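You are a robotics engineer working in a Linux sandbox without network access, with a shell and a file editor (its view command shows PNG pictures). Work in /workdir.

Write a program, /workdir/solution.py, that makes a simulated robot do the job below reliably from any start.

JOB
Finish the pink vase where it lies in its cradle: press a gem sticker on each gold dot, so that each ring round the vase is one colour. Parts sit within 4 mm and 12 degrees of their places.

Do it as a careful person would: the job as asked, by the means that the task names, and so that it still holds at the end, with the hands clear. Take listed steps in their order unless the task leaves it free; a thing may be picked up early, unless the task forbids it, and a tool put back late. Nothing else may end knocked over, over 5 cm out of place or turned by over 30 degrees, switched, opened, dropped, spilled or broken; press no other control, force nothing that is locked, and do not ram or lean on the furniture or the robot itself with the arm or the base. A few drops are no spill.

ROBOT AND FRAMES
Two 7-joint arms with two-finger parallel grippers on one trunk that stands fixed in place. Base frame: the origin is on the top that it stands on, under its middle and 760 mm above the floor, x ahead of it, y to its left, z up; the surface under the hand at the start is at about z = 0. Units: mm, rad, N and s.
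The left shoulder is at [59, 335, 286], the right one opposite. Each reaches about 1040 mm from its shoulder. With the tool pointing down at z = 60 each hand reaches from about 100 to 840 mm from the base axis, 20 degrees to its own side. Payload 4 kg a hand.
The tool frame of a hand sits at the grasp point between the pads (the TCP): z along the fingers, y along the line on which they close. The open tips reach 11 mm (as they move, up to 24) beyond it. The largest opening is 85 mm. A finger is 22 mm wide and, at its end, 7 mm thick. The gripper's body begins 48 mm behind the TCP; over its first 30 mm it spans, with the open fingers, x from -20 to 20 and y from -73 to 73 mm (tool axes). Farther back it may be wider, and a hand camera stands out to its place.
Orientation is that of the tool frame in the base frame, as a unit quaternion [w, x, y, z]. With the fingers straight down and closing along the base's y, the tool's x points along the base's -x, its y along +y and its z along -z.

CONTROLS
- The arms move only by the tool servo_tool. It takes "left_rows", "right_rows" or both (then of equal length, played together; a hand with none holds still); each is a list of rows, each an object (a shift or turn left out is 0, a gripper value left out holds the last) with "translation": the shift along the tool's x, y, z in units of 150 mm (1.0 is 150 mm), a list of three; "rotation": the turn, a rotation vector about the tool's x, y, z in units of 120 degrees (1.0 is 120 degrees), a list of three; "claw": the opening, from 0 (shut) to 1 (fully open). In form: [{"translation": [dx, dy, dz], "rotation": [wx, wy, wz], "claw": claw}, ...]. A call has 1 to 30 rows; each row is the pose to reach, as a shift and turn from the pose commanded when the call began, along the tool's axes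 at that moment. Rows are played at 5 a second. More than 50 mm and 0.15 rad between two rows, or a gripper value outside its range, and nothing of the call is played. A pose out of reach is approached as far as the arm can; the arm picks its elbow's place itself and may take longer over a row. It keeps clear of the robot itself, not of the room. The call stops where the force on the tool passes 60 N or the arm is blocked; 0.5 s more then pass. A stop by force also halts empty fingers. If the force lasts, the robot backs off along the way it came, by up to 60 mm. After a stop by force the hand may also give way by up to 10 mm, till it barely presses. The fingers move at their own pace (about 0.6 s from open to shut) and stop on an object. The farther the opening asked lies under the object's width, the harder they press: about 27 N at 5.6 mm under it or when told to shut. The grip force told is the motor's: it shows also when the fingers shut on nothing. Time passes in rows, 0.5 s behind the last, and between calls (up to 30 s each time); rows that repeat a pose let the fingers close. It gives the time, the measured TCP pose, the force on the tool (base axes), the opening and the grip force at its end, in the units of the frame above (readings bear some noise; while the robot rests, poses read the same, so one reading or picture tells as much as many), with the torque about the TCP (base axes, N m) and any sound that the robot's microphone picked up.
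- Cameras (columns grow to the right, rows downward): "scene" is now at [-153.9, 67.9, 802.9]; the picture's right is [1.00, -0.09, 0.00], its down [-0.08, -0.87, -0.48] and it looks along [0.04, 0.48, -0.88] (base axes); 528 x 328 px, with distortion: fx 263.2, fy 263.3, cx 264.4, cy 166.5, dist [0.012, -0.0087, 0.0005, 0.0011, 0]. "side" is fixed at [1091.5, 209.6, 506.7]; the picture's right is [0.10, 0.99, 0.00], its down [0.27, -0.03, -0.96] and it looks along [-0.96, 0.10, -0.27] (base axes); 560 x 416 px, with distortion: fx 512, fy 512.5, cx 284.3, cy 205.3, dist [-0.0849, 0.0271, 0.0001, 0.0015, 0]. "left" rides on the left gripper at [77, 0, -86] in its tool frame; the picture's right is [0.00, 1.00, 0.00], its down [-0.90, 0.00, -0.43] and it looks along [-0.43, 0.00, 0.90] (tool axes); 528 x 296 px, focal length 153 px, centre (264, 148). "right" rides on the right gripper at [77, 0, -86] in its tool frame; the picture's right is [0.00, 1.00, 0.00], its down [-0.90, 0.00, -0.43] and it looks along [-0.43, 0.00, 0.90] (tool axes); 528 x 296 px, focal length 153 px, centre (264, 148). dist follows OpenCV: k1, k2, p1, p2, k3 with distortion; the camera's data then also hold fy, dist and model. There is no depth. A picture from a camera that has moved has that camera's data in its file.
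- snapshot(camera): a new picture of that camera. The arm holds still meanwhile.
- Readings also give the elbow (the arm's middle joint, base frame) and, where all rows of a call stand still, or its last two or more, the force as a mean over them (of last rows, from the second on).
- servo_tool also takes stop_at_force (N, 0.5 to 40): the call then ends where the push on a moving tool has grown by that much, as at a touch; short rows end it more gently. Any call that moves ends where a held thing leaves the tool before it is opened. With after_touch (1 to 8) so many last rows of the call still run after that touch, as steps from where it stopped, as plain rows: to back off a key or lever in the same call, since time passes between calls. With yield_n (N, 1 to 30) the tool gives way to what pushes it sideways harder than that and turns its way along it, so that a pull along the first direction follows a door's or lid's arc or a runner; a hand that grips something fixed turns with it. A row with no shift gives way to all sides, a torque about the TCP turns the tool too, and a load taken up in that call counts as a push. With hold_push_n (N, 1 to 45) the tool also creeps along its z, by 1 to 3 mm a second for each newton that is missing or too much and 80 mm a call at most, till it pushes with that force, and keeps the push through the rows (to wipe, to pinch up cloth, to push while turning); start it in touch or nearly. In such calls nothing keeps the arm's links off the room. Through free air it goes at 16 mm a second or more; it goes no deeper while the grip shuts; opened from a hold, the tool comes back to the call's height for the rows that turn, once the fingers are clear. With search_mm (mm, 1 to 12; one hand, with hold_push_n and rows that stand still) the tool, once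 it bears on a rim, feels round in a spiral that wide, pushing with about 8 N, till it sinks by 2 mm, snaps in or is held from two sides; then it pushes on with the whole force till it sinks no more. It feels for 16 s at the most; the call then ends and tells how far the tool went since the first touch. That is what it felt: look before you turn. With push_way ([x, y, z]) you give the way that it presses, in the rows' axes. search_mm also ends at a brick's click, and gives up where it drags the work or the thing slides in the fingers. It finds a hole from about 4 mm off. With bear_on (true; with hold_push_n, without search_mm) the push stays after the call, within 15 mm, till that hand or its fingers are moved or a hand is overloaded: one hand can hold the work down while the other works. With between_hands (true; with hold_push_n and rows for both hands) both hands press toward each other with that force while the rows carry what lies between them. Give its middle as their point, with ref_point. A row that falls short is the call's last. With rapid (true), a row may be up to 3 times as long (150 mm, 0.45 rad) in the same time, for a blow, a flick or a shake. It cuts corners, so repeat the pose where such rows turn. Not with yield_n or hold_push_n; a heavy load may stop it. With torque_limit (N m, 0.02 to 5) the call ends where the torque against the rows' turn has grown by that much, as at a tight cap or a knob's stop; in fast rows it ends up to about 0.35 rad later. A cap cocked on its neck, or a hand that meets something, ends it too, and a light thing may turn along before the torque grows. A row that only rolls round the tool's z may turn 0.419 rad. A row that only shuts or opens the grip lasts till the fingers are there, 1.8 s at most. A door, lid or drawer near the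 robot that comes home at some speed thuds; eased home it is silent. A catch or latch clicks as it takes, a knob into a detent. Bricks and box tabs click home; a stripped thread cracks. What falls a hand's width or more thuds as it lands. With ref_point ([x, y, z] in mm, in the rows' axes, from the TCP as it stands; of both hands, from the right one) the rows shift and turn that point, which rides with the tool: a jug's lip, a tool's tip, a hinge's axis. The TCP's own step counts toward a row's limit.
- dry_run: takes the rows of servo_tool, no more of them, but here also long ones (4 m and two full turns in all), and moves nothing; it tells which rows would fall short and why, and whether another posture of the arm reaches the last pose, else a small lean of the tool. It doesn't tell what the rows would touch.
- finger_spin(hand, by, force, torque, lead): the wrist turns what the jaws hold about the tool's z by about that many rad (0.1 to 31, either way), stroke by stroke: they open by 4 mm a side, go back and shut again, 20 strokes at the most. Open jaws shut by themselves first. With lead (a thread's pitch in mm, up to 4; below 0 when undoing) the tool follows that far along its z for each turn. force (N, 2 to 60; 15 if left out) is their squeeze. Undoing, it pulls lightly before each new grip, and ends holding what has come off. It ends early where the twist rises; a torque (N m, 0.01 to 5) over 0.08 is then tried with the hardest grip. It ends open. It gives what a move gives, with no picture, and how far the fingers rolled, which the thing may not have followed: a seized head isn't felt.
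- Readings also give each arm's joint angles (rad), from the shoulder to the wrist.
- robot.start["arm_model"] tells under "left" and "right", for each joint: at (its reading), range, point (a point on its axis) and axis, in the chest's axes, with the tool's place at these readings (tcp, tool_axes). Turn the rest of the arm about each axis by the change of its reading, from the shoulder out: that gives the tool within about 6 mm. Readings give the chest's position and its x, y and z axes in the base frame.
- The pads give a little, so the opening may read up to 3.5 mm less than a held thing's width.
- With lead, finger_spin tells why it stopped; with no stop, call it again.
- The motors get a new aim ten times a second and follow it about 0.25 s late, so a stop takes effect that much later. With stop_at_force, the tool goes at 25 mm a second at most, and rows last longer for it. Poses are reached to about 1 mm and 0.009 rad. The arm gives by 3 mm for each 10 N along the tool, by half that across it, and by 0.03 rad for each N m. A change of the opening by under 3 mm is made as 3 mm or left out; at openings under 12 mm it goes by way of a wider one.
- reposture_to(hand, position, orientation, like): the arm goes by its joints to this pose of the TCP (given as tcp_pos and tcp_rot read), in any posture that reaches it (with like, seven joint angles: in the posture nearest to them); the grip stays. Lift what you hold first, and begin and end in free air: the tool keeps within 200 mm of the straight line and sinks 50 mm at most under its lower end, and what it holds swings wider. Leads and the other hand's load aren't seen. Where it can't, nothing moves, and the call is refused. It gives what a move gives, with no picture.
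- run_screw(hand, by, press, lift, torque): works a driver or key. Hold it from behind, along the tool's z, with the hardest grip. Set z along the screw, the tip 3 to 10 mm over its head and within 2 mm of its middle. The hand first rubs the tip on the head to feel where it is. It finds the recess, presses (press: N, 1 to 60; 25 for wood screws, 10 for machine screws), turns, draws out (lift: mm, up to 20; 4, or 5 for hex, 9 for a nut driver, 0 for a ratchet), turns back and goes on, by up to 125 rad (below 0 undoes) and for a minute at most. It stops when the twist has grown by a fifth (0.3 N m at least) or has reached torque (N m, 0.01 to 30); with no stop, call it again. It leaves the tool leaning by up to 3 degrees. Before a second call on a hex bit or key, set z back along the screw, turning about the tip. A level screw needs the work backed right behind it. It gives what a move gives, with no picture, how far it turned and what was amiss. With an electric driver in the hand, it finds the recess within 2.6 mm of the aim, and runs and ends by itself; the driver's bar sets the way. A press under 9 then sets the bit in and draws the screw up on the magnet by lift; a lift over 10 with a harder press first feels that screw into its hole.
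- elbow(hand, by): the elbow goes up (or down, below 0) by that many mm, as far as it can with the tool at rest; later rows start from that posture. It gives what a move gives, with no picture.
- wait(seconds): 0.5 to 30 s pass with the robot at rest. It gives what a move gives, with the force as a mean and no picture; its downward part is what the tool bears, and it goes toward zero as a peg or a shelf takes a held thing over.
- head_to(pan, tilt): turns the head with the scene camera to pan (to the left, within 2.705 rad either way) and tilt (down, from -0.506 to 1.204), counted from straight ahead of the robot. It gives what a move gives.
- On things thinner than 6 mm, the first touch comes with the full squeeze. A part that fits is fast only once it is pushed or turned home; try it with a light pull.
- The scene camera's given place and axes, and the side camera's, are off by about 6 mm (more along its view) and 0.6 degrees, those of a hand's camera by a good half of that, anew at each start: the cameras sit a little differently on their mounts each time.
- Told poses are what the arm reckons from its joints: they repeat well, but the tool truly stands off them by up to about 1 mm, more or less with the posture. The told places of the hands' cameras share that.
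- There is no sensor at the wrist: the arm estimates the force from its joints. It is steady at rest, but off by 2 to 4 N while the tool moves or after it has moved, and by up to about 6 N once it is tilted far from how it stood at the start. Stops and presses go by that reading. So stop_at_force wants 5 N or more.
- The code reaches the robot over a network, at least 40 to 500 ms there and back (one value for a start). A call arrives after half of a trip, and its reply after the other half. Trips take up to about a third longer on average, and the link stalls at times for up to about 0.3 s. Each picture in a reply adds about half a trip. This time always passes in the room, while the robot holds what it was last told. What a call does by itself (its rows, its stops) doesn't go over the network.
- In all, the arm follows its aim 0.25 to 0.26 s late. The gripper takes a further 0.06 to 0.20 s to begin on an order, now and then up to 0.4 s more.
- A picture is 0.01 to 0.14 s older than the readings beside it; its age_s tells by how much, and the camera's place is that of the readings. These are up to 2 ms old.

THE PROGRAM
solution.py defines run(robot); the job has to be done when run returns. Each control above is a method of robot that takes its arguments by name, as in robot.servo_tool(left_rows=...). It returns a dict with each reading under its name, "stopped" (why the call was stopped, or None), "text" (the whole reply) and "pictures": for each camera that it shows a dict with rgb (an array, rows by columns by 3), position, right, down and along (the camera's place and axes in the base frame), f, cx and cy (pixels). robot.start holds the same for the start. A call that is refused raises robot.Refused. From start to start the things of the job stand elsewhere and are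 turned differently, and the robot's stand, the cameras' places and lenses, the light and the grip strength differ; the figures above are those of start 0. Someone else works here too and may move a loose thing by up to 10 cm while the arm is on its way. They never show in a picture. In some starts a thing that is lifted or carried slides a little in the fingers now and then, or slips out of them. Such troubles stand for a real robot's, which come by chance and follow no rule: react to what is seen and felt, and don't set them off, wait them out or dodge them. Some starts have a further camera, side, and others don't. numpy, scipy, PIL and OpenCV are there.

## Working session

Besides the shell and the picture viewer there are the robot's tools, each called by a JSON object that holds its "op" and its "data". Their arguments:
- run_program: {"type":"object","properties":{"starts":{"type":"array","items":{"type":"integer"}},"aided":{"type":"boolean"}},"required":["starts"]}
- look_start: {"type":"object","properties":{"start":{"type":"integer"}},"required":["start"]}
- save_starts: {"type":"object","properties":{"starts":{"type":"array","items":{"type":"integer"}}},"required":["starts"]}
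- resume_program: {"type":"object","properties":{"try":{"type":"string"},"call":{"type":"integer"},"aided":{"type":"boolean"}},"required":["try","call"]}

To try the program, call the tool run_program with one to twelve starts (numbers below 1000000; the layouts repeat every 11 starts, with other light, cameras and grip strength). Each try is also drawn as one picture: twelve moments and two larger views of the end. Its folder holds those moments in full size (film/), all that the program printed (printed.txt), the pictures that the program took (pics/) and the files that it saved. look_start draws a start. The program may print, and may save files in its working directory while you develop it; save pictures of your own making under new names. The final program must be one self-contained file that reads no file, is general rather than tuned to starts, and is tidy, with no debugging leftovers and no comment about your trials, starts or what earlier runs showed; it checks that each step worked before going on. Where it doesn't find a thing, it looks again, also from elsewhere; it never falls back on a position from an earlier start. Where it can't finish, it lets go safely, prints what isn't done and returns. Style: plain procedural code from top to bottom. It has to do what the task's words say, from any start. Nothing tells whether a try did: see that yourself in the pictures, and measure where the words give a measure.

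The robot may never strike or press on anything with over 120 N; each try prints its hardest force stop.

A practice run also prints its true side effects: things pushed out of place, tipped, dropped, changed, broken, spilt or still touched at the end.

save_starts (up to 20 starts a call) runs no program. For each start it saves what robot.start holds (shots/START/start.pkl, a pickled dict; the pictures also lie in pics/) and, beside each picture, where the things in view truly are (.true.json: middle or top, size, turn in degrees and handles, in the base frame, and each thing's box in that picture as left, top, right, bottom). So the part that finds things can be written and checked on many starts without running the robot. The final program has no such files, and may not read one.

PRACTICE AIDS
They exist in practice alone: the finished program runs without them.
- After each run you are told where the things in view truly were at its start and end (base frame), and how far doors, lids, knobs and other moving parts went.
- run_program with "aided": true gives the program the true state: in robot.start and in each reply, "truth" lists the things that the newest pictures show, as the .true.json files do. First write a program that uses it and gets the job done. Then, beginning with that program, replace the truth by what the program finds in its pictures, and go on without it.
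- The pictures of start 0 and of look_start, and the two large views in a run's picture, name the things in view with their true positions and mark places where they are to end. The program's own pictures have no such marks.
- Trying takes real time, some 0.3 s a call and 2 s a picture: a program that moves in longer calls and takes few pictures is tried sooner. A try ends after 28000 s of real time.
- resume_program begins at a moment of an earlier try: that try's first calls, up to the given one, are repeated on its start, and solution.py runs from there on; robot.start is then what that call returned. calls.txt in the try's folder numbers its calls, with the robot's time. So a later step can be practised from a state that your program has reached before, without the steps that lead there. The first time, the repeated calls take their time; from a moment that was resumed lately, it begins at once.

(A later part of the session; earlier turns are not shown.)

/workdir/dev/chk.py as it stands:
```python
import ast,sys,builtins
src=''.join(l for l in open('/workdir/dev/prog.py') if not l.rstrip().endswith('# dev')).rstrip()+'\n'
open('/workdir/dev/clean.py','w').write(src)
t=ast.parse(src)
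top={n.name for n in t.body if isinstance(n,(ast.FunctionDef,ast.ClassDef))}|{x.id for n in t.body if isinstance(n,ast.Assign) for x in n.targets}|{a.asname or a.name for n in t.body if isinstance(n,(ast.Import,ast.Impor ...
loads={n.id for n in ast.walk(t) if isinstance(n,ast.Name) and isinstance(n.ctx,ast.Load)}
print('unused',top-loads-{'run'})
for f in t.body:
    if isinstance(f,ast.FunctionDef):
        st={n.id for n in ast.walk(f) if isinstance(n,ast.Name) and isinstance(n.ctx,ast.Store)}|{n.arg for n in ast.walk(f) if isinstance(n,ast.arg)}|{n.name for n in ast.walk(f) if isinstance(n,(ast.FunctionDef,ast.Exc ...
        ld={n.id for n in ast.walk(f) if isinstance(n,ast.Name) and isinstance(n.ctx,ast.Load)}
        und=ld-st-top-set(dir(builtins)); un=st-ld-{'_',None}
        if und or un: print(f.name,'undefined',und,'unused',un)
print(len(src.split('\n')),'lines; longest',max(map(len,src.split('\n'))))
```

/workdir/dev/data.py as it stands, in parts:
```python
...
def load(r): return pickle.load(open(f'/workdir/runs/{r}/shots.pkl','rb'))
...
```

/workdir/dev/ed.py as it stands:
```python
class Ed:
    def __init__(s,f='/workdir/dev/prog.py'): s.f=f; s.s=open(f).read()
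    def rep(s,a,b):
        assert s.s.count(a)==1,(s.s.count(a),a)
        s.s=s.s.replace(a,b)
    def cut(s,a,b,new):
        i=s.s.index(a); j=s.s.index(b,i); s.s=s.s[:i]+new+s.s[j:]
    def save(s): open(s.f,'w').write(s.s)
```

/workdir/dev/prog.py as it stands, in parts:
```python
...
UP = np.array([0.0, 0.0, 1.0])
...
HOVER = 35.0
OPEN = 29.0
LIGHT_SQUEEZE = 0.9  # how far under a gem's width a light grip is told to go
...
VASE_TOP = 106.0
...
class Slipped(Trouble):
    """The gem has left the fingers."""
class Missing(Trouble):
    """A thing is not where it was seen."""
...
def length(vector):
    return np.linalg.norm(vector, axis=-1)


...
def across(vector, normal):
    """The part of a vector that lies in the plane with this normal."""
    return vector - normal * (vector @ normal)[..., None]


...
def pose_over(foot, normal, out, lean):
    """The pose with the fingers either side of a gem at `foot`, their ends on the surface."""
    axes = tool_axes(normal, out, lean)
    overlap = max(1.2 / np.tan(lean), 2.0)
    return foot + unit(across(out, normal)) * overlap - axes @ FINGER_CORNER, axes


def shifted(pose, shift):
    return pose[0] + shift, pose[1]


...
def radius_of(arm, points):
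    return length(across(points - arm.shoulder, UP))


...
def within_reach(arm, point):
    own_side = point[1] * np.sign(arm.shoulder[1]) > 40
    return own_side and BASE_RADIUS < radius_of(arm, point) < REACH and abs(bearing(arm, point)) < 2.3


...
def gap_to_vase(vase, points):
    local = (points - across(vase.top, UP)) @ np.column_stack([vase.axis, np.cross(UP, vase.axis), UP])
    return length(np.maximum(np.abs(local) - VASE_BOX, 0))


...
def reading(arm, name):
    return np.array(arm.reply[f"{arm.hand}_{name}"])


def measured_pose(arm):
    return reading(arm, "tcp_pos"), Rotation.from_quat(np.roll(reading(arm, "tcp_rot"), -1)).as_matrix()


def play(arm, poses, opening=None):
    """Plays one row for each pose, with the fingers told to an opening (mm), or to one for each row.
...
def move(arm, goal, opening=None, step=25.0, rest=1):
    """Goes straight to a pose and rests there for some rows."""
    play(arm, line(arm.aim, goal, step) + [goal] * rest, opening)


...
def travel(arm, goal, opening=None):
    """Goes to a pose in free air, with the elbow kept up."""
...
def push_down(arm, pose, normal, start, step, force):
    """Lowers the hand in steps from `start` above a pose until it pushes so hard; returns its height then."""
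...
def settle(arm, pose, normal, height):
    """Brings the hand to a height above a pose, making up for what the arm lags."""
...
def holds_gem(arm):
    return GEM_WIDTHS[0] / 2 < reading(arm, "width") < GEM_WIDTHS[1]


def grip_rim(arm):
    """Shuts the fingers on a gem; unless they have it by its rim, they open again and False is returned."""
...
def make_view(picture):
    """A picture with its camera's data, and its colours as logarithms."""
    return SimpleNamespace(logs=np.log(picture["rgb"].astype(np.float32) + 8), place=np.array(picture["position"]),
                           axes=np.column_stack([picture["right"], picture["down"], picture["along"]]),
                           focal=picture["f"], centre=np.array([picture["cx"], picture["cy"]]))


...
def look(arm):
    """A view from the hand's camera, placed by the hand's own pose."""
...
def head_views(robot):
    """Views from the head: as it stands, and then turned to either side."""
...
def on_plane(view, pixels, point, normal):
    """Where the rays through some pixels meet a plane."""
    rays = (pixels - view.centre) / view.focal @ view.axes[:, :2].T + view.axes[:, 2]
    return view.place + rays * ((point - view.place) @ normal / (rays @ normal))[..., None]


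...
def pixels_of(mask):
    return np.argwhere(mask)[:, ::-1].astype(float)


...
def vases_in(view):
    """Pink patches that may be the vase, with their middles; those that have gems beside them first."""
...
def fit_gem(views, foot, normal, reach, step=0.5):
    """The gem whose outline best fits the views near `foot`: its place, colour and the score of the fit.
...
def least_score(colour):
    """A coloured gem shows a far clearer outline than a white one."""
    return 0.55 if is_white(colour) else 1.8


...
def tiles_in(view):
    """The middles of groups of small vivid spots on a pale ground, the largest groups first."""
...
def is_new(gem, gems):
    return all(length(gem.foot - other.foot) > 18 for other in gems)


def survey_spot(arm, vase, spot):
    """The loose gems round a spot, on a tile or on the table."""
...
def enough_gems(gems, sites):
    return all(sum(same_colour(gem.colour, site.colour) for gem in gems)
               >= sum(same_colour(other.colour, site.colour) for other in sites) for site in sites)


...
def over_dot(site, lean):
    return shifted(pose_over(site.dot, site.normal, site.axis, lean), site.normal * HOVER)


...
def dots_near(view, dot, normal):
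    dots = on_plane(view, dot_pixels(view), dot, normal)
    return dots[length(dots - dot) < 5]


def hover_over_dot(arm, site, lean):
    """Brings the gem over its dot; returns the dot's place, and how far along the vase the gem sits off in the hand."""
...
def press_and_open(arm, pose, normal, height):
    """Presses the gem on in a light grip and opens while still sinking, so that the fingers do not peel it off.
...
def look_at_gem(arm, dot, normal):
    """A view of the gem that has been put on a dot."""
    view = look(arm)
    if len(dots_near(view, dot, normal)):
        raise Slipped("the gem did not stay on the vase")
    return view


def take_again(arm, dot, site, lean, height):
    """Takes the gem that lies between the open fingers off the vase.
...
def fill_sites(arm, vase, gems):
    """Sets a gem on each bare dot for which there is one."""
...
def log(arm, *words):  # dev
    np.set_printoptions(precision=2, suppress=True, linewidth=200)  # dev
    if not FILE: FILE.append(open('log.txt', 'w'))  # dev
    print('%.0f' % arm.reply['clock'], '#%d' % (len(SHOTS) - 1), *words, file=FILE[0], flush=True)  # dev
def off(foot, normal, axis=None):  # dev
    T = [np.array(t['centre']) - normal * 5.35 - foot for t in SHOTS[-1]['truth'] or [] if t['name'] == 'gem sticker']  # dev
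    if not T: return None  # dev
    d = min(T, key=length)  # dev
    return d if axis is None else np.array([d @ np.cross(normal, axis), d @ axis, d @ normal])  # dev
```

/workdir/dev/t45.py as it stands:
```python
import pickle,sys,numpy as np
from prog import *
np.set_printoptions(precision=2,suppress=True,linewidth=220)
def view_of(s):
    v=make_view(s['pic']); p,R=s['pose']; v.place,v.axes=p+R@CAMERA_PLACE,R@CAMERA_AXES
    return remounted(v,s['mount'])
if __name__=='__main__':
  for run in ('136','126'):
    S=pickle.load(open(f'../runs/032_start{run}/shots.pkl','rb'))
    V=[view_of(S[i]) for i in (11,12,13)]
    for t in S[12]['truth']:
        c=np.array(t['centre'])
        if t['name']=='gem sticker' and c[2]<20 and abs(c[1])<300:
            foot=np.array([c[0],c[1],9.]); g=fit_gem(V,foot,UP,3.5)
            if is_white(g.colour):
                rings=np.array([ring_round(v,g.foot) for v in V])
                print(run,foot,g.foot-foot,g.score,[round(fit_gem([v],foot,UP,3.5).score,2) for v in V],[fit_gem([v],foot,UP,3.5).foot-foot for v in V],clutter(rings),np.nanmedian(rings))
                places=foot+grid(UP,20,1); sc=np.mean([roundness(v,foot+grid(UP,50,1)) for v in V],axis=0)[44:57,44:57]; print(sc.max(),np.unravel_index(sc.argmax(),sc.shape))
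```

View /workdir/dev/z.png

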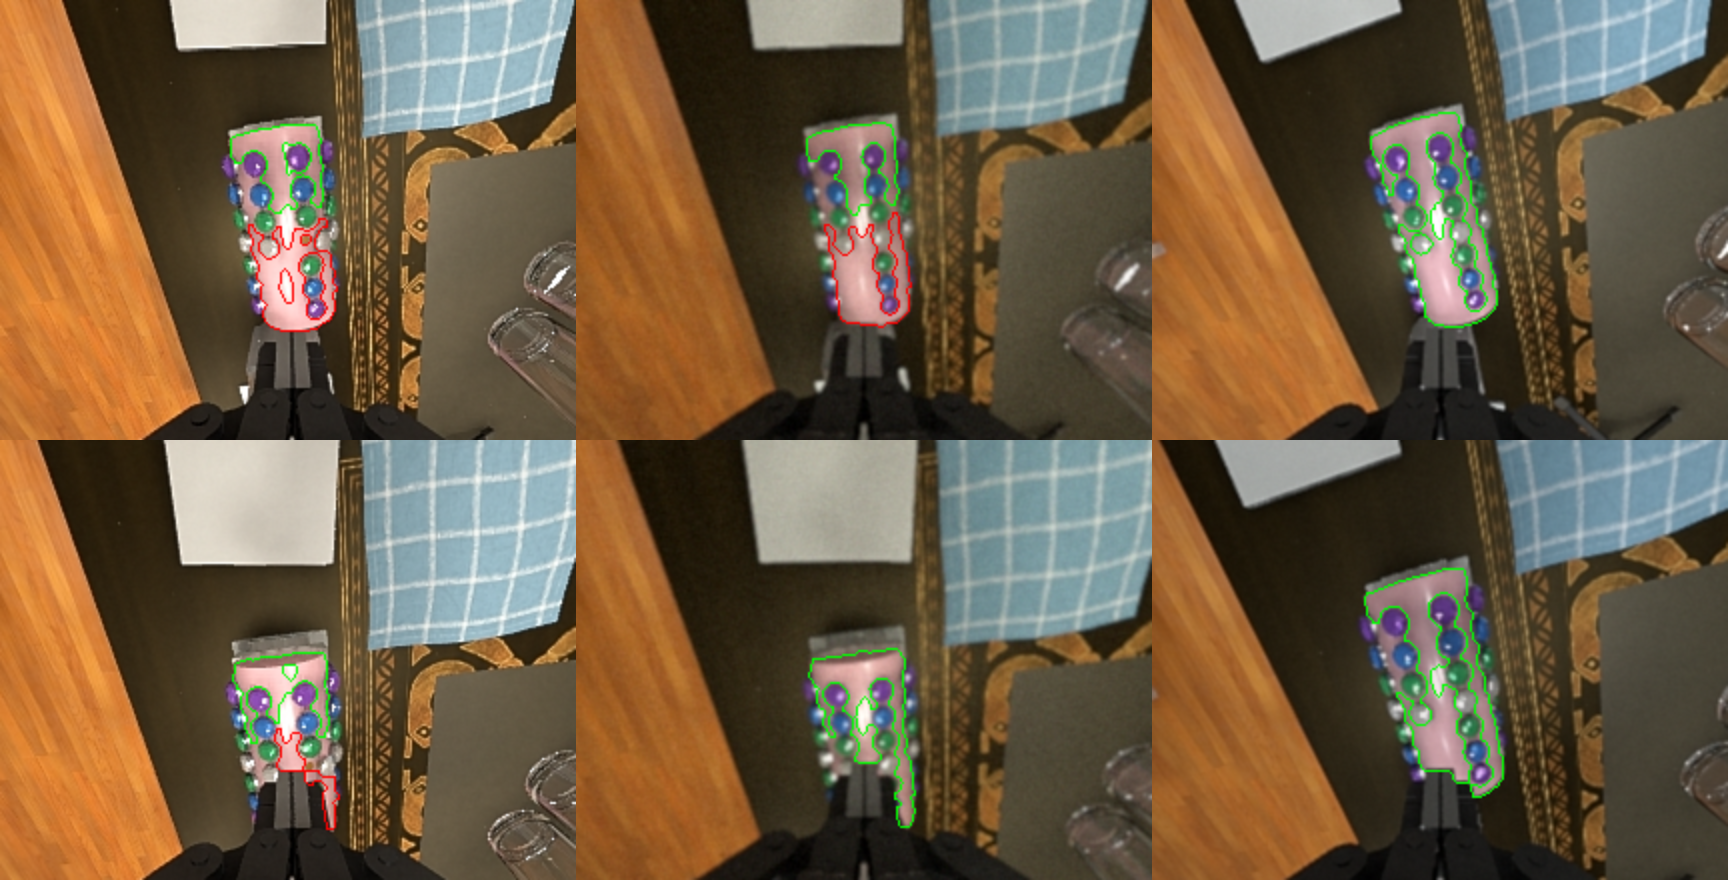

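```bash
cd /workdir/dev; cp prog.py prog_v4.py; python - <<'E'
from ed import Ed
e=Ed()
e.rep("""    pink = cv2.morphologyEx(pink.astype(np.uint8), cv2.MORPH_OPEN, np.ones((3, 3)))
""","""    pink = cv2.morphologyEx(pink.astype(np.uint8), cv2.MORPH_OPEN, np.ones((3, 3)))
    gem_pixels = 2 * int(10 * view.focal / (view.place[2] - VASE_TOP)) + 1
    pink = cv2.morphologyEx(pink, cv2.MORPH_CLOSE, np.ones((gem_pixels, gem_pixels)))
""")
e.rep("""STAND_OUT = 1.0  # how far the gem then stands out beyond them
IN_HAND_TRUST = 0.55  # the weight of a held gem's picture against the place where it was taken
""","""BARELY_HELD = 4.0  # a gem that stands out this far beyond the fingers has nearly slid out of them
IN_HAND_TRUST = 0.4  # the weight of a held gem's picture against the place where it was taken
""")
e.cut("def likely_spots(arm, vase, first, gems):","# ---------------------------------------------------------------- handling a gem",'''def in_work_area(arm, vase, tiles, point):
    """Whether a point is by the arm's base, the vase or a tile; farther off stand things that the hand could hit."""
    return within_reach(arm, point) and (radius_of(arm, point) < 145 or gap_to_vase(vase, across(point, UP)) < 90
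                                         or any(length(across(point - tile, UP)) < 150 for tile in tiles))


def likely_spots(arm, vase, tiles, first, gems):
    """Where to look for gems: at some spots first, where the head sees any, by those found so far, by the vase.

    The tiles that the head finds on the way are added to `tiles`.
    """
    yield from first + tiles
    for view in head_views(arm.robot):
        for spots in tiles_in(view):
            spots = spots[length(spots - vase.top) > 170]
            if len(spots):
                middle = (spots.min(0) + spots.max(0)) / 2
                if len(spots) > 1:
                    tiles.append(middle)
                yield middle
    yield from [gem.foot for gem in gems]
    side = np.cross(UP, vase.axis)
    yield from (vase.top + side * 135, vase.top - side * 135)


def find_gems(arm, vase, tiles, first):
    """Looks for loose gems until there is one for each bare dot, or no place is left to look."""
    gems, seen = [], []
    for spot in likely_spots(arm, vase, tiles, first, gems):
        if in_work_area(arm, vase, tiles, spot) and all(length((spot - other)[:2]) > 60 for other in seen):
            seen.append(spot)
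            log(arm, 'spot', spot)  # dev
            gems += [gem for gem in survey_spot(arm, vase, spot)
                     if in_work_area(arm, vase, tiles, gem.foot) and is_new(gem, gems)]
            if enough_gems(gems, vase.sites):
                break
    return sorted(gems, key=lambda gem: gem.sureness, reverse=True)


''')
e.rep("if within_reach(arm, gem.foot) and gap_to_vase(vase, gem.foot) > 0 and is_new(gem, gems):","if gap_to_vase(vase, gem.foot) > 0 and is_new(gem, gems):")
e.rep("""            if gem.score > least_score(gem.colour) and edges < most_edges:
""","""            if gem.score > max(least_score(gem.colour), 0.6 if on_tile else 1.0) and edges < most_edges:
""")
e.cut("def hover_over_dot(arm, site, lean):","def press_and_open(",'''def hover_over_dot(arm, site, lean):
    """Brings the gem over its dot; returns the view from there, and the dot's place in it."""
    travel(arm, over_dot(site, lean))
    if not holds_gem(arm):
        raise Slipped("the gem is no longer in the fingers")
    view = look(arm)
    dots = dots_near(view, site.dot, site.normal)
    log(arm, 'dot', *[d - site.dot for d in dots])  # dev
    if not len(dots):
        raise Missing("a dot is not where it was seen")
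    return view, dots[0]


def offset_in_hand(view, site, stand_out):
    """How far along the vase the held gem sat off its place in the view from over the dot."""
    foot = site.dot + site.normal * (HOVER - stand_out)
    return (fit_gem([view], foot, site.normal, 5).foot - foot) @ site.axis


''')
e.cut("def press_and_open(","def look_at_gem(",'''def press_and_open(arm, pose, normal, height):
    """Presses the gem on in a light grip and opens while still sinking, so that the fingers do not peel it off.

    A gem that is barely held is kept pressed from the first touch on, and the grip is not eased.
    """
    sinking = [shifted(pose, normal * level) for level in np.linspace(height + 0.5, min(height, 2.0) - 3, 8)]
    try:
        if height < BARELY_HELD:
            light = reading(arm, "width") - LIGHT_SQUEEZE
            move(arm, shifted(pose, normal * (height + 1.8)))
            move(arm, shifted(pose, normal * (height + 1.0)), light, rest=3)
            play(arm, sinking + sinking[-1:], [light] * 5 + [OPEN] * 4)
        else:
            play(arm, sinking[2:] + sinking[-1:], [0] * 3 + [OPEN] * 4)
    except Slipped:
        play(arm, sinking[-1:] * 4, OPEN)


''')
e.cut("def take_again(","        press_and_open(arm, pose, normal, height)",'''def take_again(arm, dot, site, lean, height):
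    """Takes the gem that lies between the open fingers off the vase; returns how far it sits off its place in them.

    The fingers follow it only to the camera's side: behind them they would reach the next gem.
    """
    for lower in (0, 0.8, 1.6):
        miss = (fit_gem([look_at_gem(arm, dot, site.normal)], dot, site.normal, 7).foot - dot) @ site.axis
        pose = pose_over(dot + site.axis * max(miss, 0), site.normal, site.axis, lean)
        settle(arm, pose, site.normal, height - lower)
        if grip_rim(arm):
            move(arm, shifted(pose, site.normal * (height + 8)), step=2)
            return min(miss, 0)
    raise Slipped("the gem could not be taken again")


def stick(arm, site, lean):
    """Sticks the held gem on its dot, and takes it off again until it holds there.

    A gem that has not stuck slides down against the lower finger when the fingers open.
    """
    normal, side = site.normal, np.cross(site.normal, site.axis)
    offset = 0.0
    for attempt in range(8):
        view, dot = hover_over_dot(arm, site, lean)
        height = push_down(arm, pose_over(dot - site.axis * offset, normal, site.axis, lean), normal, 7.0, 0.8, 4.0)
        log(arm, 'held %.1f prior %.1f' % (offset_in_hand(view, site, height), offset))  # dev
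        if height < BARELY_HELD:
            offset += IN_HAND_TRUST * (offset_in_hand(view, site, height) - offset)
        pose = pose_over(dot - site.axis * offset, normal, site.axis, lean)
''')
e.rep("if abs(slide) < 2.5:","if abs(slide) < 2.0:")
e.rep("        take_again(arm, dot, site, lean, np.clip","        offset = take_again(arm, dot, site, lean, np.clip")
e.rep("""    spots = []
    for _ in range(6):
        try:
            gems = find_gems(arm, vase, spots)
            spots = [gem.foot for gem in gems] + spots
            fill_sites(arm, vase, gems)
""","""    tiles, mishaps = [], []
    for _ in range(6):
        try:
            fill_sites(arm, vase, find_gems(arm, vase, tiles, mishaps))
""")
e.rep("spots.insert(0, measured_pose(arm)[0])","mishaps.insert(0, measured_pose(arm)[0])")
e.save()
E
python chk.py
cat > t54.py <<'E'
import pickle,glob,json,numpy as np,cv2,prog as P
from t45 import view_of
np.set_printoptions(precision=0,suppress=True,linewidth=220)
E=[];H=[]
for d in sorted(glob.glob('../runs/03[123]_*')):
    n=int(d.split('start')[1]); sg=1 if n%11 in(0,2,3,6,7,10) else -1
    top=np.array([85. if sg>0 else 15,505*sg,106])
    f=sorted(glob.glob(d+'/pics/*_scene.json'))[1]; c=json.load(open(f)); c['rgb']=cv2.imread(f[:-4]+'png')[...,::-1]
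    v=P.vases_in(P.make_view(c)); H.append(P.length(v[0][0]-top) if v else 999)
    S=pickle.load(open(d+'/shots.pkl','rb'))
    for i,s in enumerate(S):
        p,R=s['pose']
        if s['tag']=='look_at' and p[2]>250 and R[2,2]<-0.97 and np.hypot(*(p-top)[:2])<45 and abs(p[2]-256)<5 and abs(p[1]-top[1])<18:
            v=view_of(s); c=P.vases_in(v)
            if not c: print(d,i,'none'); continue
            t,patch=c[0]; pl=P.on_plane(v,P.pixels_of(patch),P.UP*(P.VASE_TOP-15),P.UP)
            (x,y),sd,a=cv2.minAreaRect(pl[:,:2].astype(np.float32)); a=(a+90*(sd[1]>sd[0]))%180-90
            E.append((x-top[0],(y-top[1])*sg,a,max(sd),min(sd)))
            if abs(a)>4 or abs(y-top[1])>14: print(d[8:],i,np.array(E[-1]))
E=np.array(E); print(len(E),E.mean(0),E.min(0),E.max(0)); print('head',np.sort(H)[-8:])
for n in range(20):
    st=pickle.load(open(f'../shots/{n}/start.pkl','rb')); sg=1 if n%11 in(0,2,3,6,7,10) else -1
    v=P.vases_in(P.make_view(st['pictures']['scene'])); print(round(P.length(v[0][0]-[85. if sg>0 else 15,505*sg,106])),end=' ')
E
python t54.py
```

```text
unused set()
1017 lines; longest 128
69 [ -1.  -4.   1. 202.  80.] [ -4.  -8.  -0. 194.  77.] [  3.  -0.   2. 212.  87.]
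head [32. 33. 42. 44. 45. 57. 61. 72.]
24 27 58 68 18 16 26 24 28 30 13 42 19 56 20 14 22 23 22 17 
```

```bash
cd /workdir; ls; ls dev; wc -l dev/prog.py; diff dev/prog.py solution.py | head -300
```

```text
dev
pics
runs
shots
solution.py
start0
__pycache__
a.txt
aided1.py
aided2.py
b.txt
cam.py
cands0.pkl
cands1.pkl
cases.pkl
cases.py
cases2.pkl
cases2.py
chk.py
clean.py
close.pkl
crop.py
data.py
e40.py
e41.py
ed.py
exp1.py
exp2.py
first.pkl
first2.pkl
first3.pkl
kin.py
lib.py
m_scene.png
m_side.png
mont.py
motion.py
mount.pkl
mount2.pkl
o0.txt
o1.txt
pm.py
prog.py
prog_v1.py
prog_v2.py
prog_v3.py
prog_v4.py
sh.py
surveys.pkl
t.py
t10.py
t11.py
t12.py
t13.py
t14.py
t15.py
t16.py
t17.py
t18.py
t19.py
t2.py
t20.py
t21.py
t22.py
t23.py
t24.py
t25.py
t26.py
t27.py
t28.py
t29.py
t3.py
t30.py
t31.py
t32.py
t33.py
t34.py
t35.py
t36.py
t37.py
t38.py
t39.py
t4.py
t40.py
t41.py
t42.py
t43.py
t44.py
t45.py
t46.py
t47.py
t48.py
t49.py
t5.py
t50.npy
t50.py
t51.py
t52.py
t53.py
t54.py
t6.py
t7.py
t8.py
t9.py
vision.py
whites.pkl
z.png
z.py
z1.png
1055 dev/prog.py
50,51c50,51
< BARELY_HELD = 4.0  # a gem that stands out this far beyond the fingers has nearly slid out of them
< IN_HAND_TRUST = 0.4  # the weight of a held gem's picture against the place where it was taken
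---
> STAND_OUT = 1.0  # how far the gem then stands out beyond them
> IN_HAND_TRUST = 0.55  # the weight of a held gem's picture against the place where it was taken
508,509d507
<     gem_pixels = 2 * int(10 * view.focal / (view.place[2] - VASE_TOP)) + 1
<     pink = cv2.morphologyEx(pink, cv2.MORPH_CLOSE, np.ones((gem_pixels, gem_pixels)))
756c754
<             if gem.score > max(least_score(gem.colour), 0.6 if on_tile else 1.0) and edges < most_edges:
---
>             if gem.score > least_score(gem.colour) and edges < most_edges:
786c784
<         if gap_to_vase(vase, gem.foot) > 0 and is_new(gem, gems):
---
>         if within_reach(arm, gem.foot) and gap_to_vase(vase, gem.foot) > 0 and is_new(gem, gems):
797,808c795,797
< def in_work_area(arm, vase, tiles, point):
<     """Whether a point is by the arm's base, the vase or a tile; farther off stand things that the hand could hit."""
<     return within_reach(arm, point) and (radius_of(arm, point) < 145 or gap_to_vase(vase, across(point, UP)) < 90
<                                          or any(length(across(point - tile, UP)) < 150 for tile in tiles))
< 
< 
< def likely_spots(arm, vase, tiles, first, gems):
<     """Where to look for gems: at some spots first, where the head sees any, by those found so far, by the vase.
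< 
<     The tiles that the head finds on the way are added to `tiles`.
<     """
<     yield from first + tiles
---
> def likely_spots(arm, vase, first, gems):
>     """Where to look for gems: at some spots first, where the head sees any, by those found so far, by the vase."""
>     yield from first
813,816c802
<                 middle = (spots.min(0) + spots.max(0)) / 2
<                 if len(spots) > 1:
<                     tiles.append(middle)
<                 yield middle
---
>                 yield (spots.min(0) + spots.max(0)) / 2
822c808
< def find_gems(arm, vase, tiles, first):
---
> def find_gems(arm, vase, first):
825,826c811,812
<     for spot in likely_spots(arm, vase, tiles, first, gems):
<         if in_work_area(arm, vase, tiles, spot) and all(length((spot - other)[:2]) > 60 for other in seen):
---
>     for spot in likely_spots(arm, vase, first, gems):
>         if within_reach(arm, spot) and all(length((spot - other)[:2]) > 60 for other in seen):
829,830c815
<             gems += [gem for gem in survey_spot(arm, vase, spot)
<                      if in_work_area(arm, vase, tiles, gem.foot) and is_new(gem, gems)]
---
>             gems += [gem for gem in survey_spot(arm, vase, spot) if is_new(gem, gems)]
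904c889
<     """Brings the gem over its dot; returns the view from there, and the dot's place in it."""
---
>     """Brings the gem over its dot; returns the dot's place, and how far along the vase the gem sits off in the hand."""
910c895,896
<     log(arm, 'dot', *[d - site.dot for d in dots])  # dev
---
>     held = fit_gem([view], site.dot + site.normal * (HOVER - STAND_OUT), site.normal, 5)
>     log(arm, 'dot', *[d - site.dot for d in dots], 'held %.1f %.2f' % ((held.foot - site.dot) @ site.axis, held.score))  # dev
913,919c899
<     return view, dots[0]
< 
< 
< def offset_in_hand(view, site, stand_out):
<     """How far along the vase the held gem sat off its place in the view from over the dot."""
<     foot = site.dot + site.normal * (HOVER - stand_out)
<     return (fit_gem([view], foot, site.normal, 5).foot - foot) @ site.axis
---
>     return dots[0], (held.foot - site.dot) @ site.axis
925c905
<     A gem that is barely held is kept pressed from the first touch on, and the grip is not eased.
---
>     A gem that has slid to the very end of the fingers touches early; it is kept pressed, and the grip is not eased.
926a907
>     grip = 0
928,930c909,911
<     try:
<         if height < BARELY_HELD:
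<             light = reading(arm, "width") - LIGHT_SQUEEZE
---
>     with suppress(Slipped):
>         if height < 4:
>             grip = reading(arm, "width") - LIGHT_SQUEEZE
932,933c913
<             move(arm, shifted(pose, normal * (height + 1.0)), light, rest=3)
<             play(arm, sinking + sinking[-1:], [light] * 5 + [OPEN] * 4)
---
>             move(arm, shifted(pose, normal * (height + 1.0)), grip, rest=3)
935,937c915,918
<             play(arm, sinking[2:] + sinking[-1:], [0] * 3 + [OPEN] * 4)
<     except Slipped:
<         play(arm, sinking[-1:] * 4, OPEN)
---
>             sinking = sinking[2:]
>         play(arm, sinking + sinking[-1:], [grip] * (len(sinking) - 3) + [OPEN] * 4)
>         return
>     play(arm, sinking[-1:] * 4, OPEN)
949c930
<     """Takes the gem that lies between the open fingers off the vase; returns how far it sits off its place in them.
---
>     """Takes the gem that lies between the open fingers off the vase.
959c940
<             return min(miss, 0)
---
>             return
969d949
<     offset = 0.0
971,976c951,953
<         view, dot = hover_over_dot(arm, site, lean)
<         height = push_down(arm, pose_over(dot - site.axis * offset, normal, site.axis, lean), normal, 7.0, 0.8, 4.0)
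<         log(arm, 'held %.1f prior %.1f' % (offset_in_hand(view, site, height), offset))  # dev
<         if height < BARELY_HELD:
<             offset += IN_HAND_TRUST * (offset_in_hand(view, site, height) - offset)
<         pose = pose_over(dot - site.axis * offset, normal, site.axis, lean)
---
>         dot, offset = hover_over_dot(arm, site, lean)
>         pose = pose_over(dot - site.axis * offset * IN_HAND_TRUST, normal, site.axis, lean)
>         height = push_down(arm, pose, normal, 7.0, 0.8, 4.0)
981c958
<         if abs(slide) < 2.0:
---
>         if abs(slide) < 2.5:
993c970
<         offset = take_again(arm, dot, site, lean, np.clip(height + 0.2, 0, 1.6))
---
>         take_again(arm, dot, site, lean, np.clip(height + 0.2, 0, 1.6))
1018c995
<     tiles, mishaps = [], []
---
>     spots = []
1021c998,1000
<             fill_sites(arm, vase, find_gems(arm, vase, tiles, mishaps))
---
>             gems = find_gems(arm, vase, spots)
>             spots = [gem.foot for gem in gems] + spots
>             fill_sites(arm, vase, gems)
1025c1004
<             mishaps.insert(0, measured_pose(arm)[0])
---
>             spots.insert(0, measured_pose(arm)[0])
```

```bash
cd /workdir; sed -n 1,380p dev/prog.py
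```

```text
"""Presses a gem sticker on each gold dot of the pink vase, so that each ring is one colour."""
from contextlib import suppress
from itertools import takewhile
from types import SimpleNamespace
import pickle  # dev

import cv2
import numpy as np
from scipy.ndimage import map_coordinates
from scipy.optimize import least_squares
from scipy.spatial.transform import Rotation

UP = np.array([0.0, 0.0, 1.0])

# The hand and the arm (mm). Places on the hand are in tool axes, with the fingers shut.
FINGER_CORNER = np.array([11.0, 0.0, 24.0])  # the fingers' end on the camera's side
SEEN_TIP = np.array([8.4, 0.0, 23.5])  # where the rounded fingertips end in a picture
CAMERA_PLACE = np.array([77.0, 0.0, -86.0])
CAMERA_AXES = Rotation.from_euler("zy", [90, -25.5], degrees=True).as_matrix()  # right, down, along
WRIST_PLACE = np.array([0.0, 0.0, -310.0])
HAND_EDGES = [(11, 22, 24), (-11, 22, 24), (11, 48, -20), (-11, 48, -20), (20, 73, -48), (-20, 73, -48),
              (100, 25, -86), (-45, 25, -130)]  # x, half the width along y, z
HAND_POINTS = np.array([(x, y, z) for x, half, z in HAND_EDGES for y in np.linspace(-half, half, 7)])
BASE_RADIUS = 50.0
LEAST_FOLD = 258.0  # the wrist cannot come much nearer to the shoulder than this
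MOUNT_DOUBT = np.array([3, 3, 5, 0.007, 0.007, 0.007])  # how far the camera may sit off its told place
POSE_DOUBT = 0.7  # how far the hand may stand off its told place
POST_ROOM = 150.0  # kept free round the head's post if possible
REACH = 650.0
PARK_HEIGHT = 380.0
SAFE_HEIGHT = 165.0
SWING_RADIUS = 105.0
SWING_LEAN = np.radians(32)
SURVEY_RADIUS = 140.0  # the hand looks round no nearer to the arm's base than this
LEAST_LEAN = np.radians(20)
HOVER = 35.0
OPEN = 29.0
LIGHT_SQUEEZE = 0.9  # how far under a gem's width a light grip is told to go

# The work (mm).
VASE_RADIUS = 42.0
VASE_TOP = 106.0
VASE_BOX = np.array([110.0, 55.0, 118.0])  # half the length, half the width and the height, with cradle and gems
TILE_TOP = 9.0
GEM_WIDTHS = (18.4, 21.0)
CROWN = [(5.5, 9.9), (6.7, 9.9), (11.4, 5.3)]  # heights and radii of a gem's coloured part
BASE = [(0.7, 9.6)]  # the mirror-like part under it
FACETS = [(6.2, 8.8), (9.0, 6.5), (11.4, 3.0)]  # where its colour is read
GRIP_HEIGHT = 1.5  # how high over the ground the fingers shut on a gem
BARELY_HELD = 4.0  # a gem that stands out this far beyond the fingers has nearly slid out of them
IN_HAND_TRUST = 0.4  # the weight of a held gem's picture against the place where it was taken

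PALE = 4.4  # the log brightness that parts the gems' tiles from the table
ROUND = np.linspace(0, 2 * np.pi, 32, endpoint=False)
CIRCLE = np.column_stack([np.cos(ROUND), np.sin(ROUND)])


class Trouble(Exception):
    """A step did not work."""


class Short(Trouble):
    """The arm did not reach a pose."""


class Slipped(Trouble):
    """The gem has left the fingers."""


class Missing(Trouble):
    """A thing is not where it was seen."""


# ---------------------------------------------------------------- geometry

def length(vector):
    return np.linalg.norm(vector, axis=-1)


def unit(vector):
    return vector / length(vector)


def across(vector, normal):
    """The part of a vector that lies in the plane with this normal."""
    return vector - normal * (vector @ normal)[..., None]


def turn(axis, angle):
    return Rotation.from_rotvec(np.asarray(axis) * angle).as_matrix()


def plane_axes(normal):
    first = unit(across(np.array([0.0, 1.0, 0.0]), normal))
    return np.array([first, np.cross(normal, first)])


def grid(normal, reach, step):
    ticks = np.arange(-reach, reach + step / 2, step)
    return np.stack(np.meshgrid(ticks, ticks), -1) @ plane_axes(normal)


def gather(points, reach):
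    """Groups points that lie together; returns the indices of each group."""
    groups = []
    for index, point in enumerate(points):
        near = [group for group in groups if length(points[group].mean(0) - point) < reach]
        if near:
            near[0].append(index)
        else:
            groups.append([index])
    return groups


def tool_axes(normal, out, lean):
    """Fingers toward a surface, the camera on the side `out`, the wrist leaning that way."""
    out = unit(across(out, normal))
    x = out * np.cos(lean) - normal * np.sin(lean)
    z = -out * np.sin(lean) - normal * np.cos(lean)
    return np.column_stack([x, np.cross(z, x), z])


def pose_over(foot, normal, out, lean):
    """The pose with the fingers either side of a gem at `foot`, their ends on the surface."""
    axes = tool_axes(normal, out, lean)
    overlap = max(1.2 / np.tan(lean), 2.0)
    return foot + unit(across(out, normal)) * overlap - axes @ FINGER_CORNER, axes


def shifted(pose, shift):
    return pose[0] + shift, pose[1]


def outward(arm, point):
    return unit(across(point - arm.shoulder, UP))


def radius_of(arm, points):
    return length(across(points - arm.shoulder, UP))


def bearing(arm, point):
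    return np.arctan2(*(point - arm.shoulder)[1::-1])


def off_base(arm, point, radius):
    """A point, moved away from the arm's base to this radius if it is nearer."""
    return point + outward(arm, point) * max(radius - radius_of(arm, point), 0)


def within_reach(arm, point):
    own_side = point[1] * np.sign(arm.shoulder[1]) > 40
    return own_side and BASE_RADIUS < radius_of(arm, point) < REACH and abs(bearing(arm, point)) < 2.3


def within_fold(arm, pose):
    return length(pose[0] + pose[1] @ WRIST_PLACE - arm.shoulder) >= LEAST_FOLD


def unfolded(arm, pose):
    """A pose in free air, leaned outward as far as the arm needs."""
    place, axes = pose
    step = turn(np.cross(UP, outward(arm, place)), 0.02)
    for _ in range(40):
        if within_fold(arm, (place, axes)):
            break
        axes = step @ axes
    return place, axes


def least_lean(arm, foot, normal, out):
    """The smallest lean at which the arm reaches a place so near to its base, or None."""
    for lean in np.arange(LEAST_LEAN, 2 * LEAST_LEAN, np.radians(2)):
        pose = pose_over(foot, normal, out, lean)
        if within_fold(arm, pose) and within_fold(arm, shifted(pose, normal * 45)):
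            return lean
    return None


def gap_to_vase(vase, points):
    local = (points - across(vase.top, UP)) @ np.column_stack([vase.axis, np.cross(UP, vase.axis), UP])
    return length(np.maximum(np.abs(local) - VASE_BOX, 0))


def room(arm, vase, pose):
    """How far the hand keeps from the vase and from the arm's own base."""
    points = pose[0] + HAND_POINTS @ pose[1].T
    return min(gap_to_vase(vase, points).min(), radius_of(arm, points).min() - BASE_RADIUS)


def plan_grasp(arm, vase, foot, least):
    """The side and lean with which to take a gem: with room for the hand, and as upright as may be."""
    options = []
    for yaw in np.radians(np.arange(-105, 106, 15)):
        out = turn(UP, yaw) @ outward(arm, foot)
        lean = least_lean(arm, foot, UP, out)
        if lean is not None:
            lean = max(lean, least)
            place, axes = pose_over(foot, UP, out, lean)
            to_post = min(length((place + axes @ part)[:2]) for part in (CAMERA_PLACE, WRIST_PLACE))
            if room(arm, vase, (place, axes)) > 6:
                options.append((lean + 0.1 * abs(yaw) + 0.01 * max(POST_ROOM - to_post, 0), out, lean))
    if not options:
        raise Missing("a gem lies where the hand cannot take it")
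    return min(options, key=lambda option: option[0])[1:]


# ---------------------------------------------------------------- moving

def make_arm(robot, hand):
    joints = np.array(robot.start["arm_model"][hand]["point"]) + robot.start["chest position"]
    arm = SimpleNamespace(robot=robot, hand=hand, reply=robot.start, mount=np.zeros(6), taken_at=None,
                          shoulder=np.append(joints[0, :2], joints[1, 2]))
    arm.aim = measured_pose(arm)
    return arm


def reading(arm, name):
    return np.array(arm.reply[f"{arm.hand}_{name}"])


def measured_pose(arm):
    return reading(arm, "tcp_pos"), Rotation.from_quat(np.roll(reading(arm, "tcp_rot"), -1)).as_matrix()


def play(arm, poses, opening=None):
    """Plays one row for each pose, with the fingers told to an opening (mm), or to one for each row.

    The rows are rounded as the robot rounds them, so that `arm.aim` stays the pose it is told to hold.
    """
    claws = [{} if width is None else {"claw": float(width) / 85} for width in np.broadcast_to(opening, len(poses))]
    for first in range(0, len(poses), 30):
        place, axes = arm.aim
        steps = [((axes.T @ (p - place)).round(1), Rotation.from_matrix(axes.T @ r).as_rotvec().round(3))
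                 for p, r in poses[first:first + 30]]
        rows = [{"translation": (shift / 150).tolist(), "rotation": (twist / np.radians(120)).tolist(), **claw}
                for (shift, twist), claw in zip(steps, claws[first:])]
        arm.reply = arm.robot.servo_tool(**{f"{arm.hand}_rows": rows})
        arm.aim = place + axes @ steps[-1][0], axes @ turn(steps[-1][1], 1)
        extra = [x for x in arm.reply['text'].split('\n') if not x.startswith(('left_', 'right_', 'clock', 'chest', 'head', 'truth', 'left joints', 'right joints'))]  # dev
        if extra: log(arm, 'TEXT', extra)  # dev
        if arm.reply["stopped"]:
            arm.aim = measured_pose(arm)
            kind = Slipped if "left the tool" in arm.reply["stopped"] else Trouble
            raise kind(f"the arm was stopped: {arm.reply['stopped']}")
        if "out of reach" in arm.reply["text"]:
            arm.aim = measured_pose(arm)
            raise Short("the arm fell short of a pose")


def line(start, goal, step=25.0, sweep=0.135):
    """Poses on the straight way to a goal, at most `step` mm and `sweep` rad apart."""
    twist = Rotation.from_matrix(start[1].T @ goal[1]).as_rotvec()
    count = int(np.ceil(max(length(goal[0] - start[0]) / step, length(twist) / sweep, 1)))
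    return [(start[0] + (goal[0] - start[0]) * share, start[1] @ turn(twist, share))
            for share in np.arange(1, count + 1) / count]


def move(arm, goal, opening=None, step=25.0, rest=1):
    """Goes straight to a pose and rests there for some rows."""
    play(arm, line(arm.aim, goal, step) + [goal] * rest, opening)


def approach(arm, goal):
    """Goes as near to a pose as the arm gets."""
    with suppress(Short):
        move(arm, goal)


def set_fingers(arm, opening):
    play(arm, [arm.aim] * 4, opening)


def raised(arm, pose, height):
    place = off_base(arm, pose[0], SWING_RADIUS)
    return place + UP * max(height - place[2], 0), pose[1]


def tucked(arm, angle, height):
    """The pose close to the arm's base in which the hand swings round it."""
    out = turn(UP, angle)[:, 0]
    return across(arm.shoulder, UP) + out * SWING_RADIUS + UP * height, tool_axes(UP, out, SWING_LEAN)


def way_to(arm, goal, height=SAFE_HEIGHT):
    """Poses that lead to a goal at some height or more, tightly round the front of the arm's base."""
    stops = [raised(arm, arm.aim, height), raised(arm, goal, height)]
    start, end = bearing(arm, arm.aim[0]), bearing(arm, goal[0])
    if abs(end - start) > 1.0:
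        stops[1:1] = [tucked(arm, angle, height) for angle in np.linspace(start, end, int(abs(end - start) / 0.13) + 2)]
    poses = [arm.aim]
    for stop in stops + [goal]:
        for pose in line(poses[-1], unfolded(arm, stop)):
            poses += line(poses[-1], unfolded(arm, pose), 45.0, 0.145)
    return poses[1:] + [goal] * 2


def take_posture(arm, spot):
    """Brings the hand high over the way to a spot, with the elbow up and the camera facing outward."""
    approach(arm, raised(arm, arm.aim, PARK_HEIGHT))
    log(arm, 'POSTURE', reading(arm, 'joint angles'))  # dev
    angle = np.clip(bearing(arm, spot), -1.1, 1.1)
    out = turn(UP, angle)[:, 0]
    place, axes = across(arm.shoulder, UP) + out * 320 + UP * 330, tool_axes(UP, out, 0)
    arm.reply = arm.robot.reposture_to(hand=arm.hand, position=place.tolist(),
                                       orientation=np.roll(Rotation.from_matrix(axes).as_quat(), 1).tolist(),
                                       like=[-np.sign(arm.shoulder[1]) * angle, 0.1, 0, 1.7, 0, 1.35, 0])
    arm.aim = place, axes
    if arm.reply["stopped"] or length(measured_pose(arm)[0] - place) > 10:
        arm.aim = measured_pose(arm)
        raise Trouble("the arm did not reach its working posture")


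def travel(arm, goal, opening=None):
    """Goes to a pose in free air, with the elbow kept up."""
    try:
        play(arm, way_to(arm, goal), opening)
    except Short:
        take_posture(arm, arm.aim[0])
        play(arm, way_to(arm, goal), opening)
    log(arm, 'travel miss %.1f' % length(measured_pose(arm)[0] - goal[0]), goal[0].round(), reading(arm, 'joint angles').round(1))  # dev
    if length(measured_pose(arm)[0] - goal[0]) > 2:
        arm.aim = measured_pose(arm)[0], arm.aim[1]
        move(arm, goal, rest=2)
    if 0.9 < abs(reading(arm, "joint angles")[2]) < 2.0:
        arm.reply = arm.robot.elbow(hand=arm.hand, by=300)


def park(arm):
    """Puts a hand high and straight ahead of its shoulder, out of the other's way."""
    approach(arm, raised(arm, arm.aim, PARK_HEIGHT))
    place, axes = arm.aim
    swing = turn(UP, -bearing(arm, place))
    approach(arm, (arm.shoulder + swing @ (place - arm.shoulder), swing @ axes))


def height_over(arm, pose, normal):
    return (measured_pose(arm)[0] - pose[0]) @ normal


def push_down(arm, pose, normal, start, step, force):
    """Lowers the hand in steps from `start` above a pose until it pushes so hard; returns its height then."""
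    move(arm, shifted(pose, normal * start), step=12, rest=2)
    free = reading(arm, "contact_force") @ normal
    o = ['%.1f:%.1f' % (start, height_over(arm, pose, normal))]  # dev
    for height in start - step * np.arange(1, 16):
        move(arm, shifted(pose, normal * height))
        o.append('%.1f' % (reading(arm, "contact_force") @ normal - free))  # dev
        if reading(arm, "contact_force") @ normal - free > force:
            log(arm, 'push', *o, '%.1f:%.1f' % (height, height_over(arm, pose, normal)))  # dev
            return height_over(arm, pose, normal)
    raise Missing("no surface was felt")


def settle(arm, pose, normal, height):
    """Brings the hand to a height above a pose, making up for what the arm lags."""
    aim = height
    for _ in range(4):
        move(arm, shifted(pose, normal * aim), step=8, rest=2)
        miss = height_over(arm, pose, normal) - height
        if abs(miss) < 0.35:
            break
        aim -= miss
    log(arm, 'settle %.1f %.1f %.1f' % (height, aim, miss))  # dev


def holds_gem(arm):
    return GEM_WIDTHS[0] / 2 < reading(arm, "width") < GEM_WIDTHS[1]


def grip_rim(arm):
    """Shuts the fingers on a gem; unless they have it by its rim, they open again and False is returned."""
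    with suppress(Slipped):
        set_fingers(arm, 0)
    log(arm, 'grip', reading(arm, 'width'))  # dev
    if GEM_WIDTHS[0] < reading(arm, "width") < GEM_WIDTHS[1]:
        return True
    set_fingers(arm, OPEN)
    return False
```

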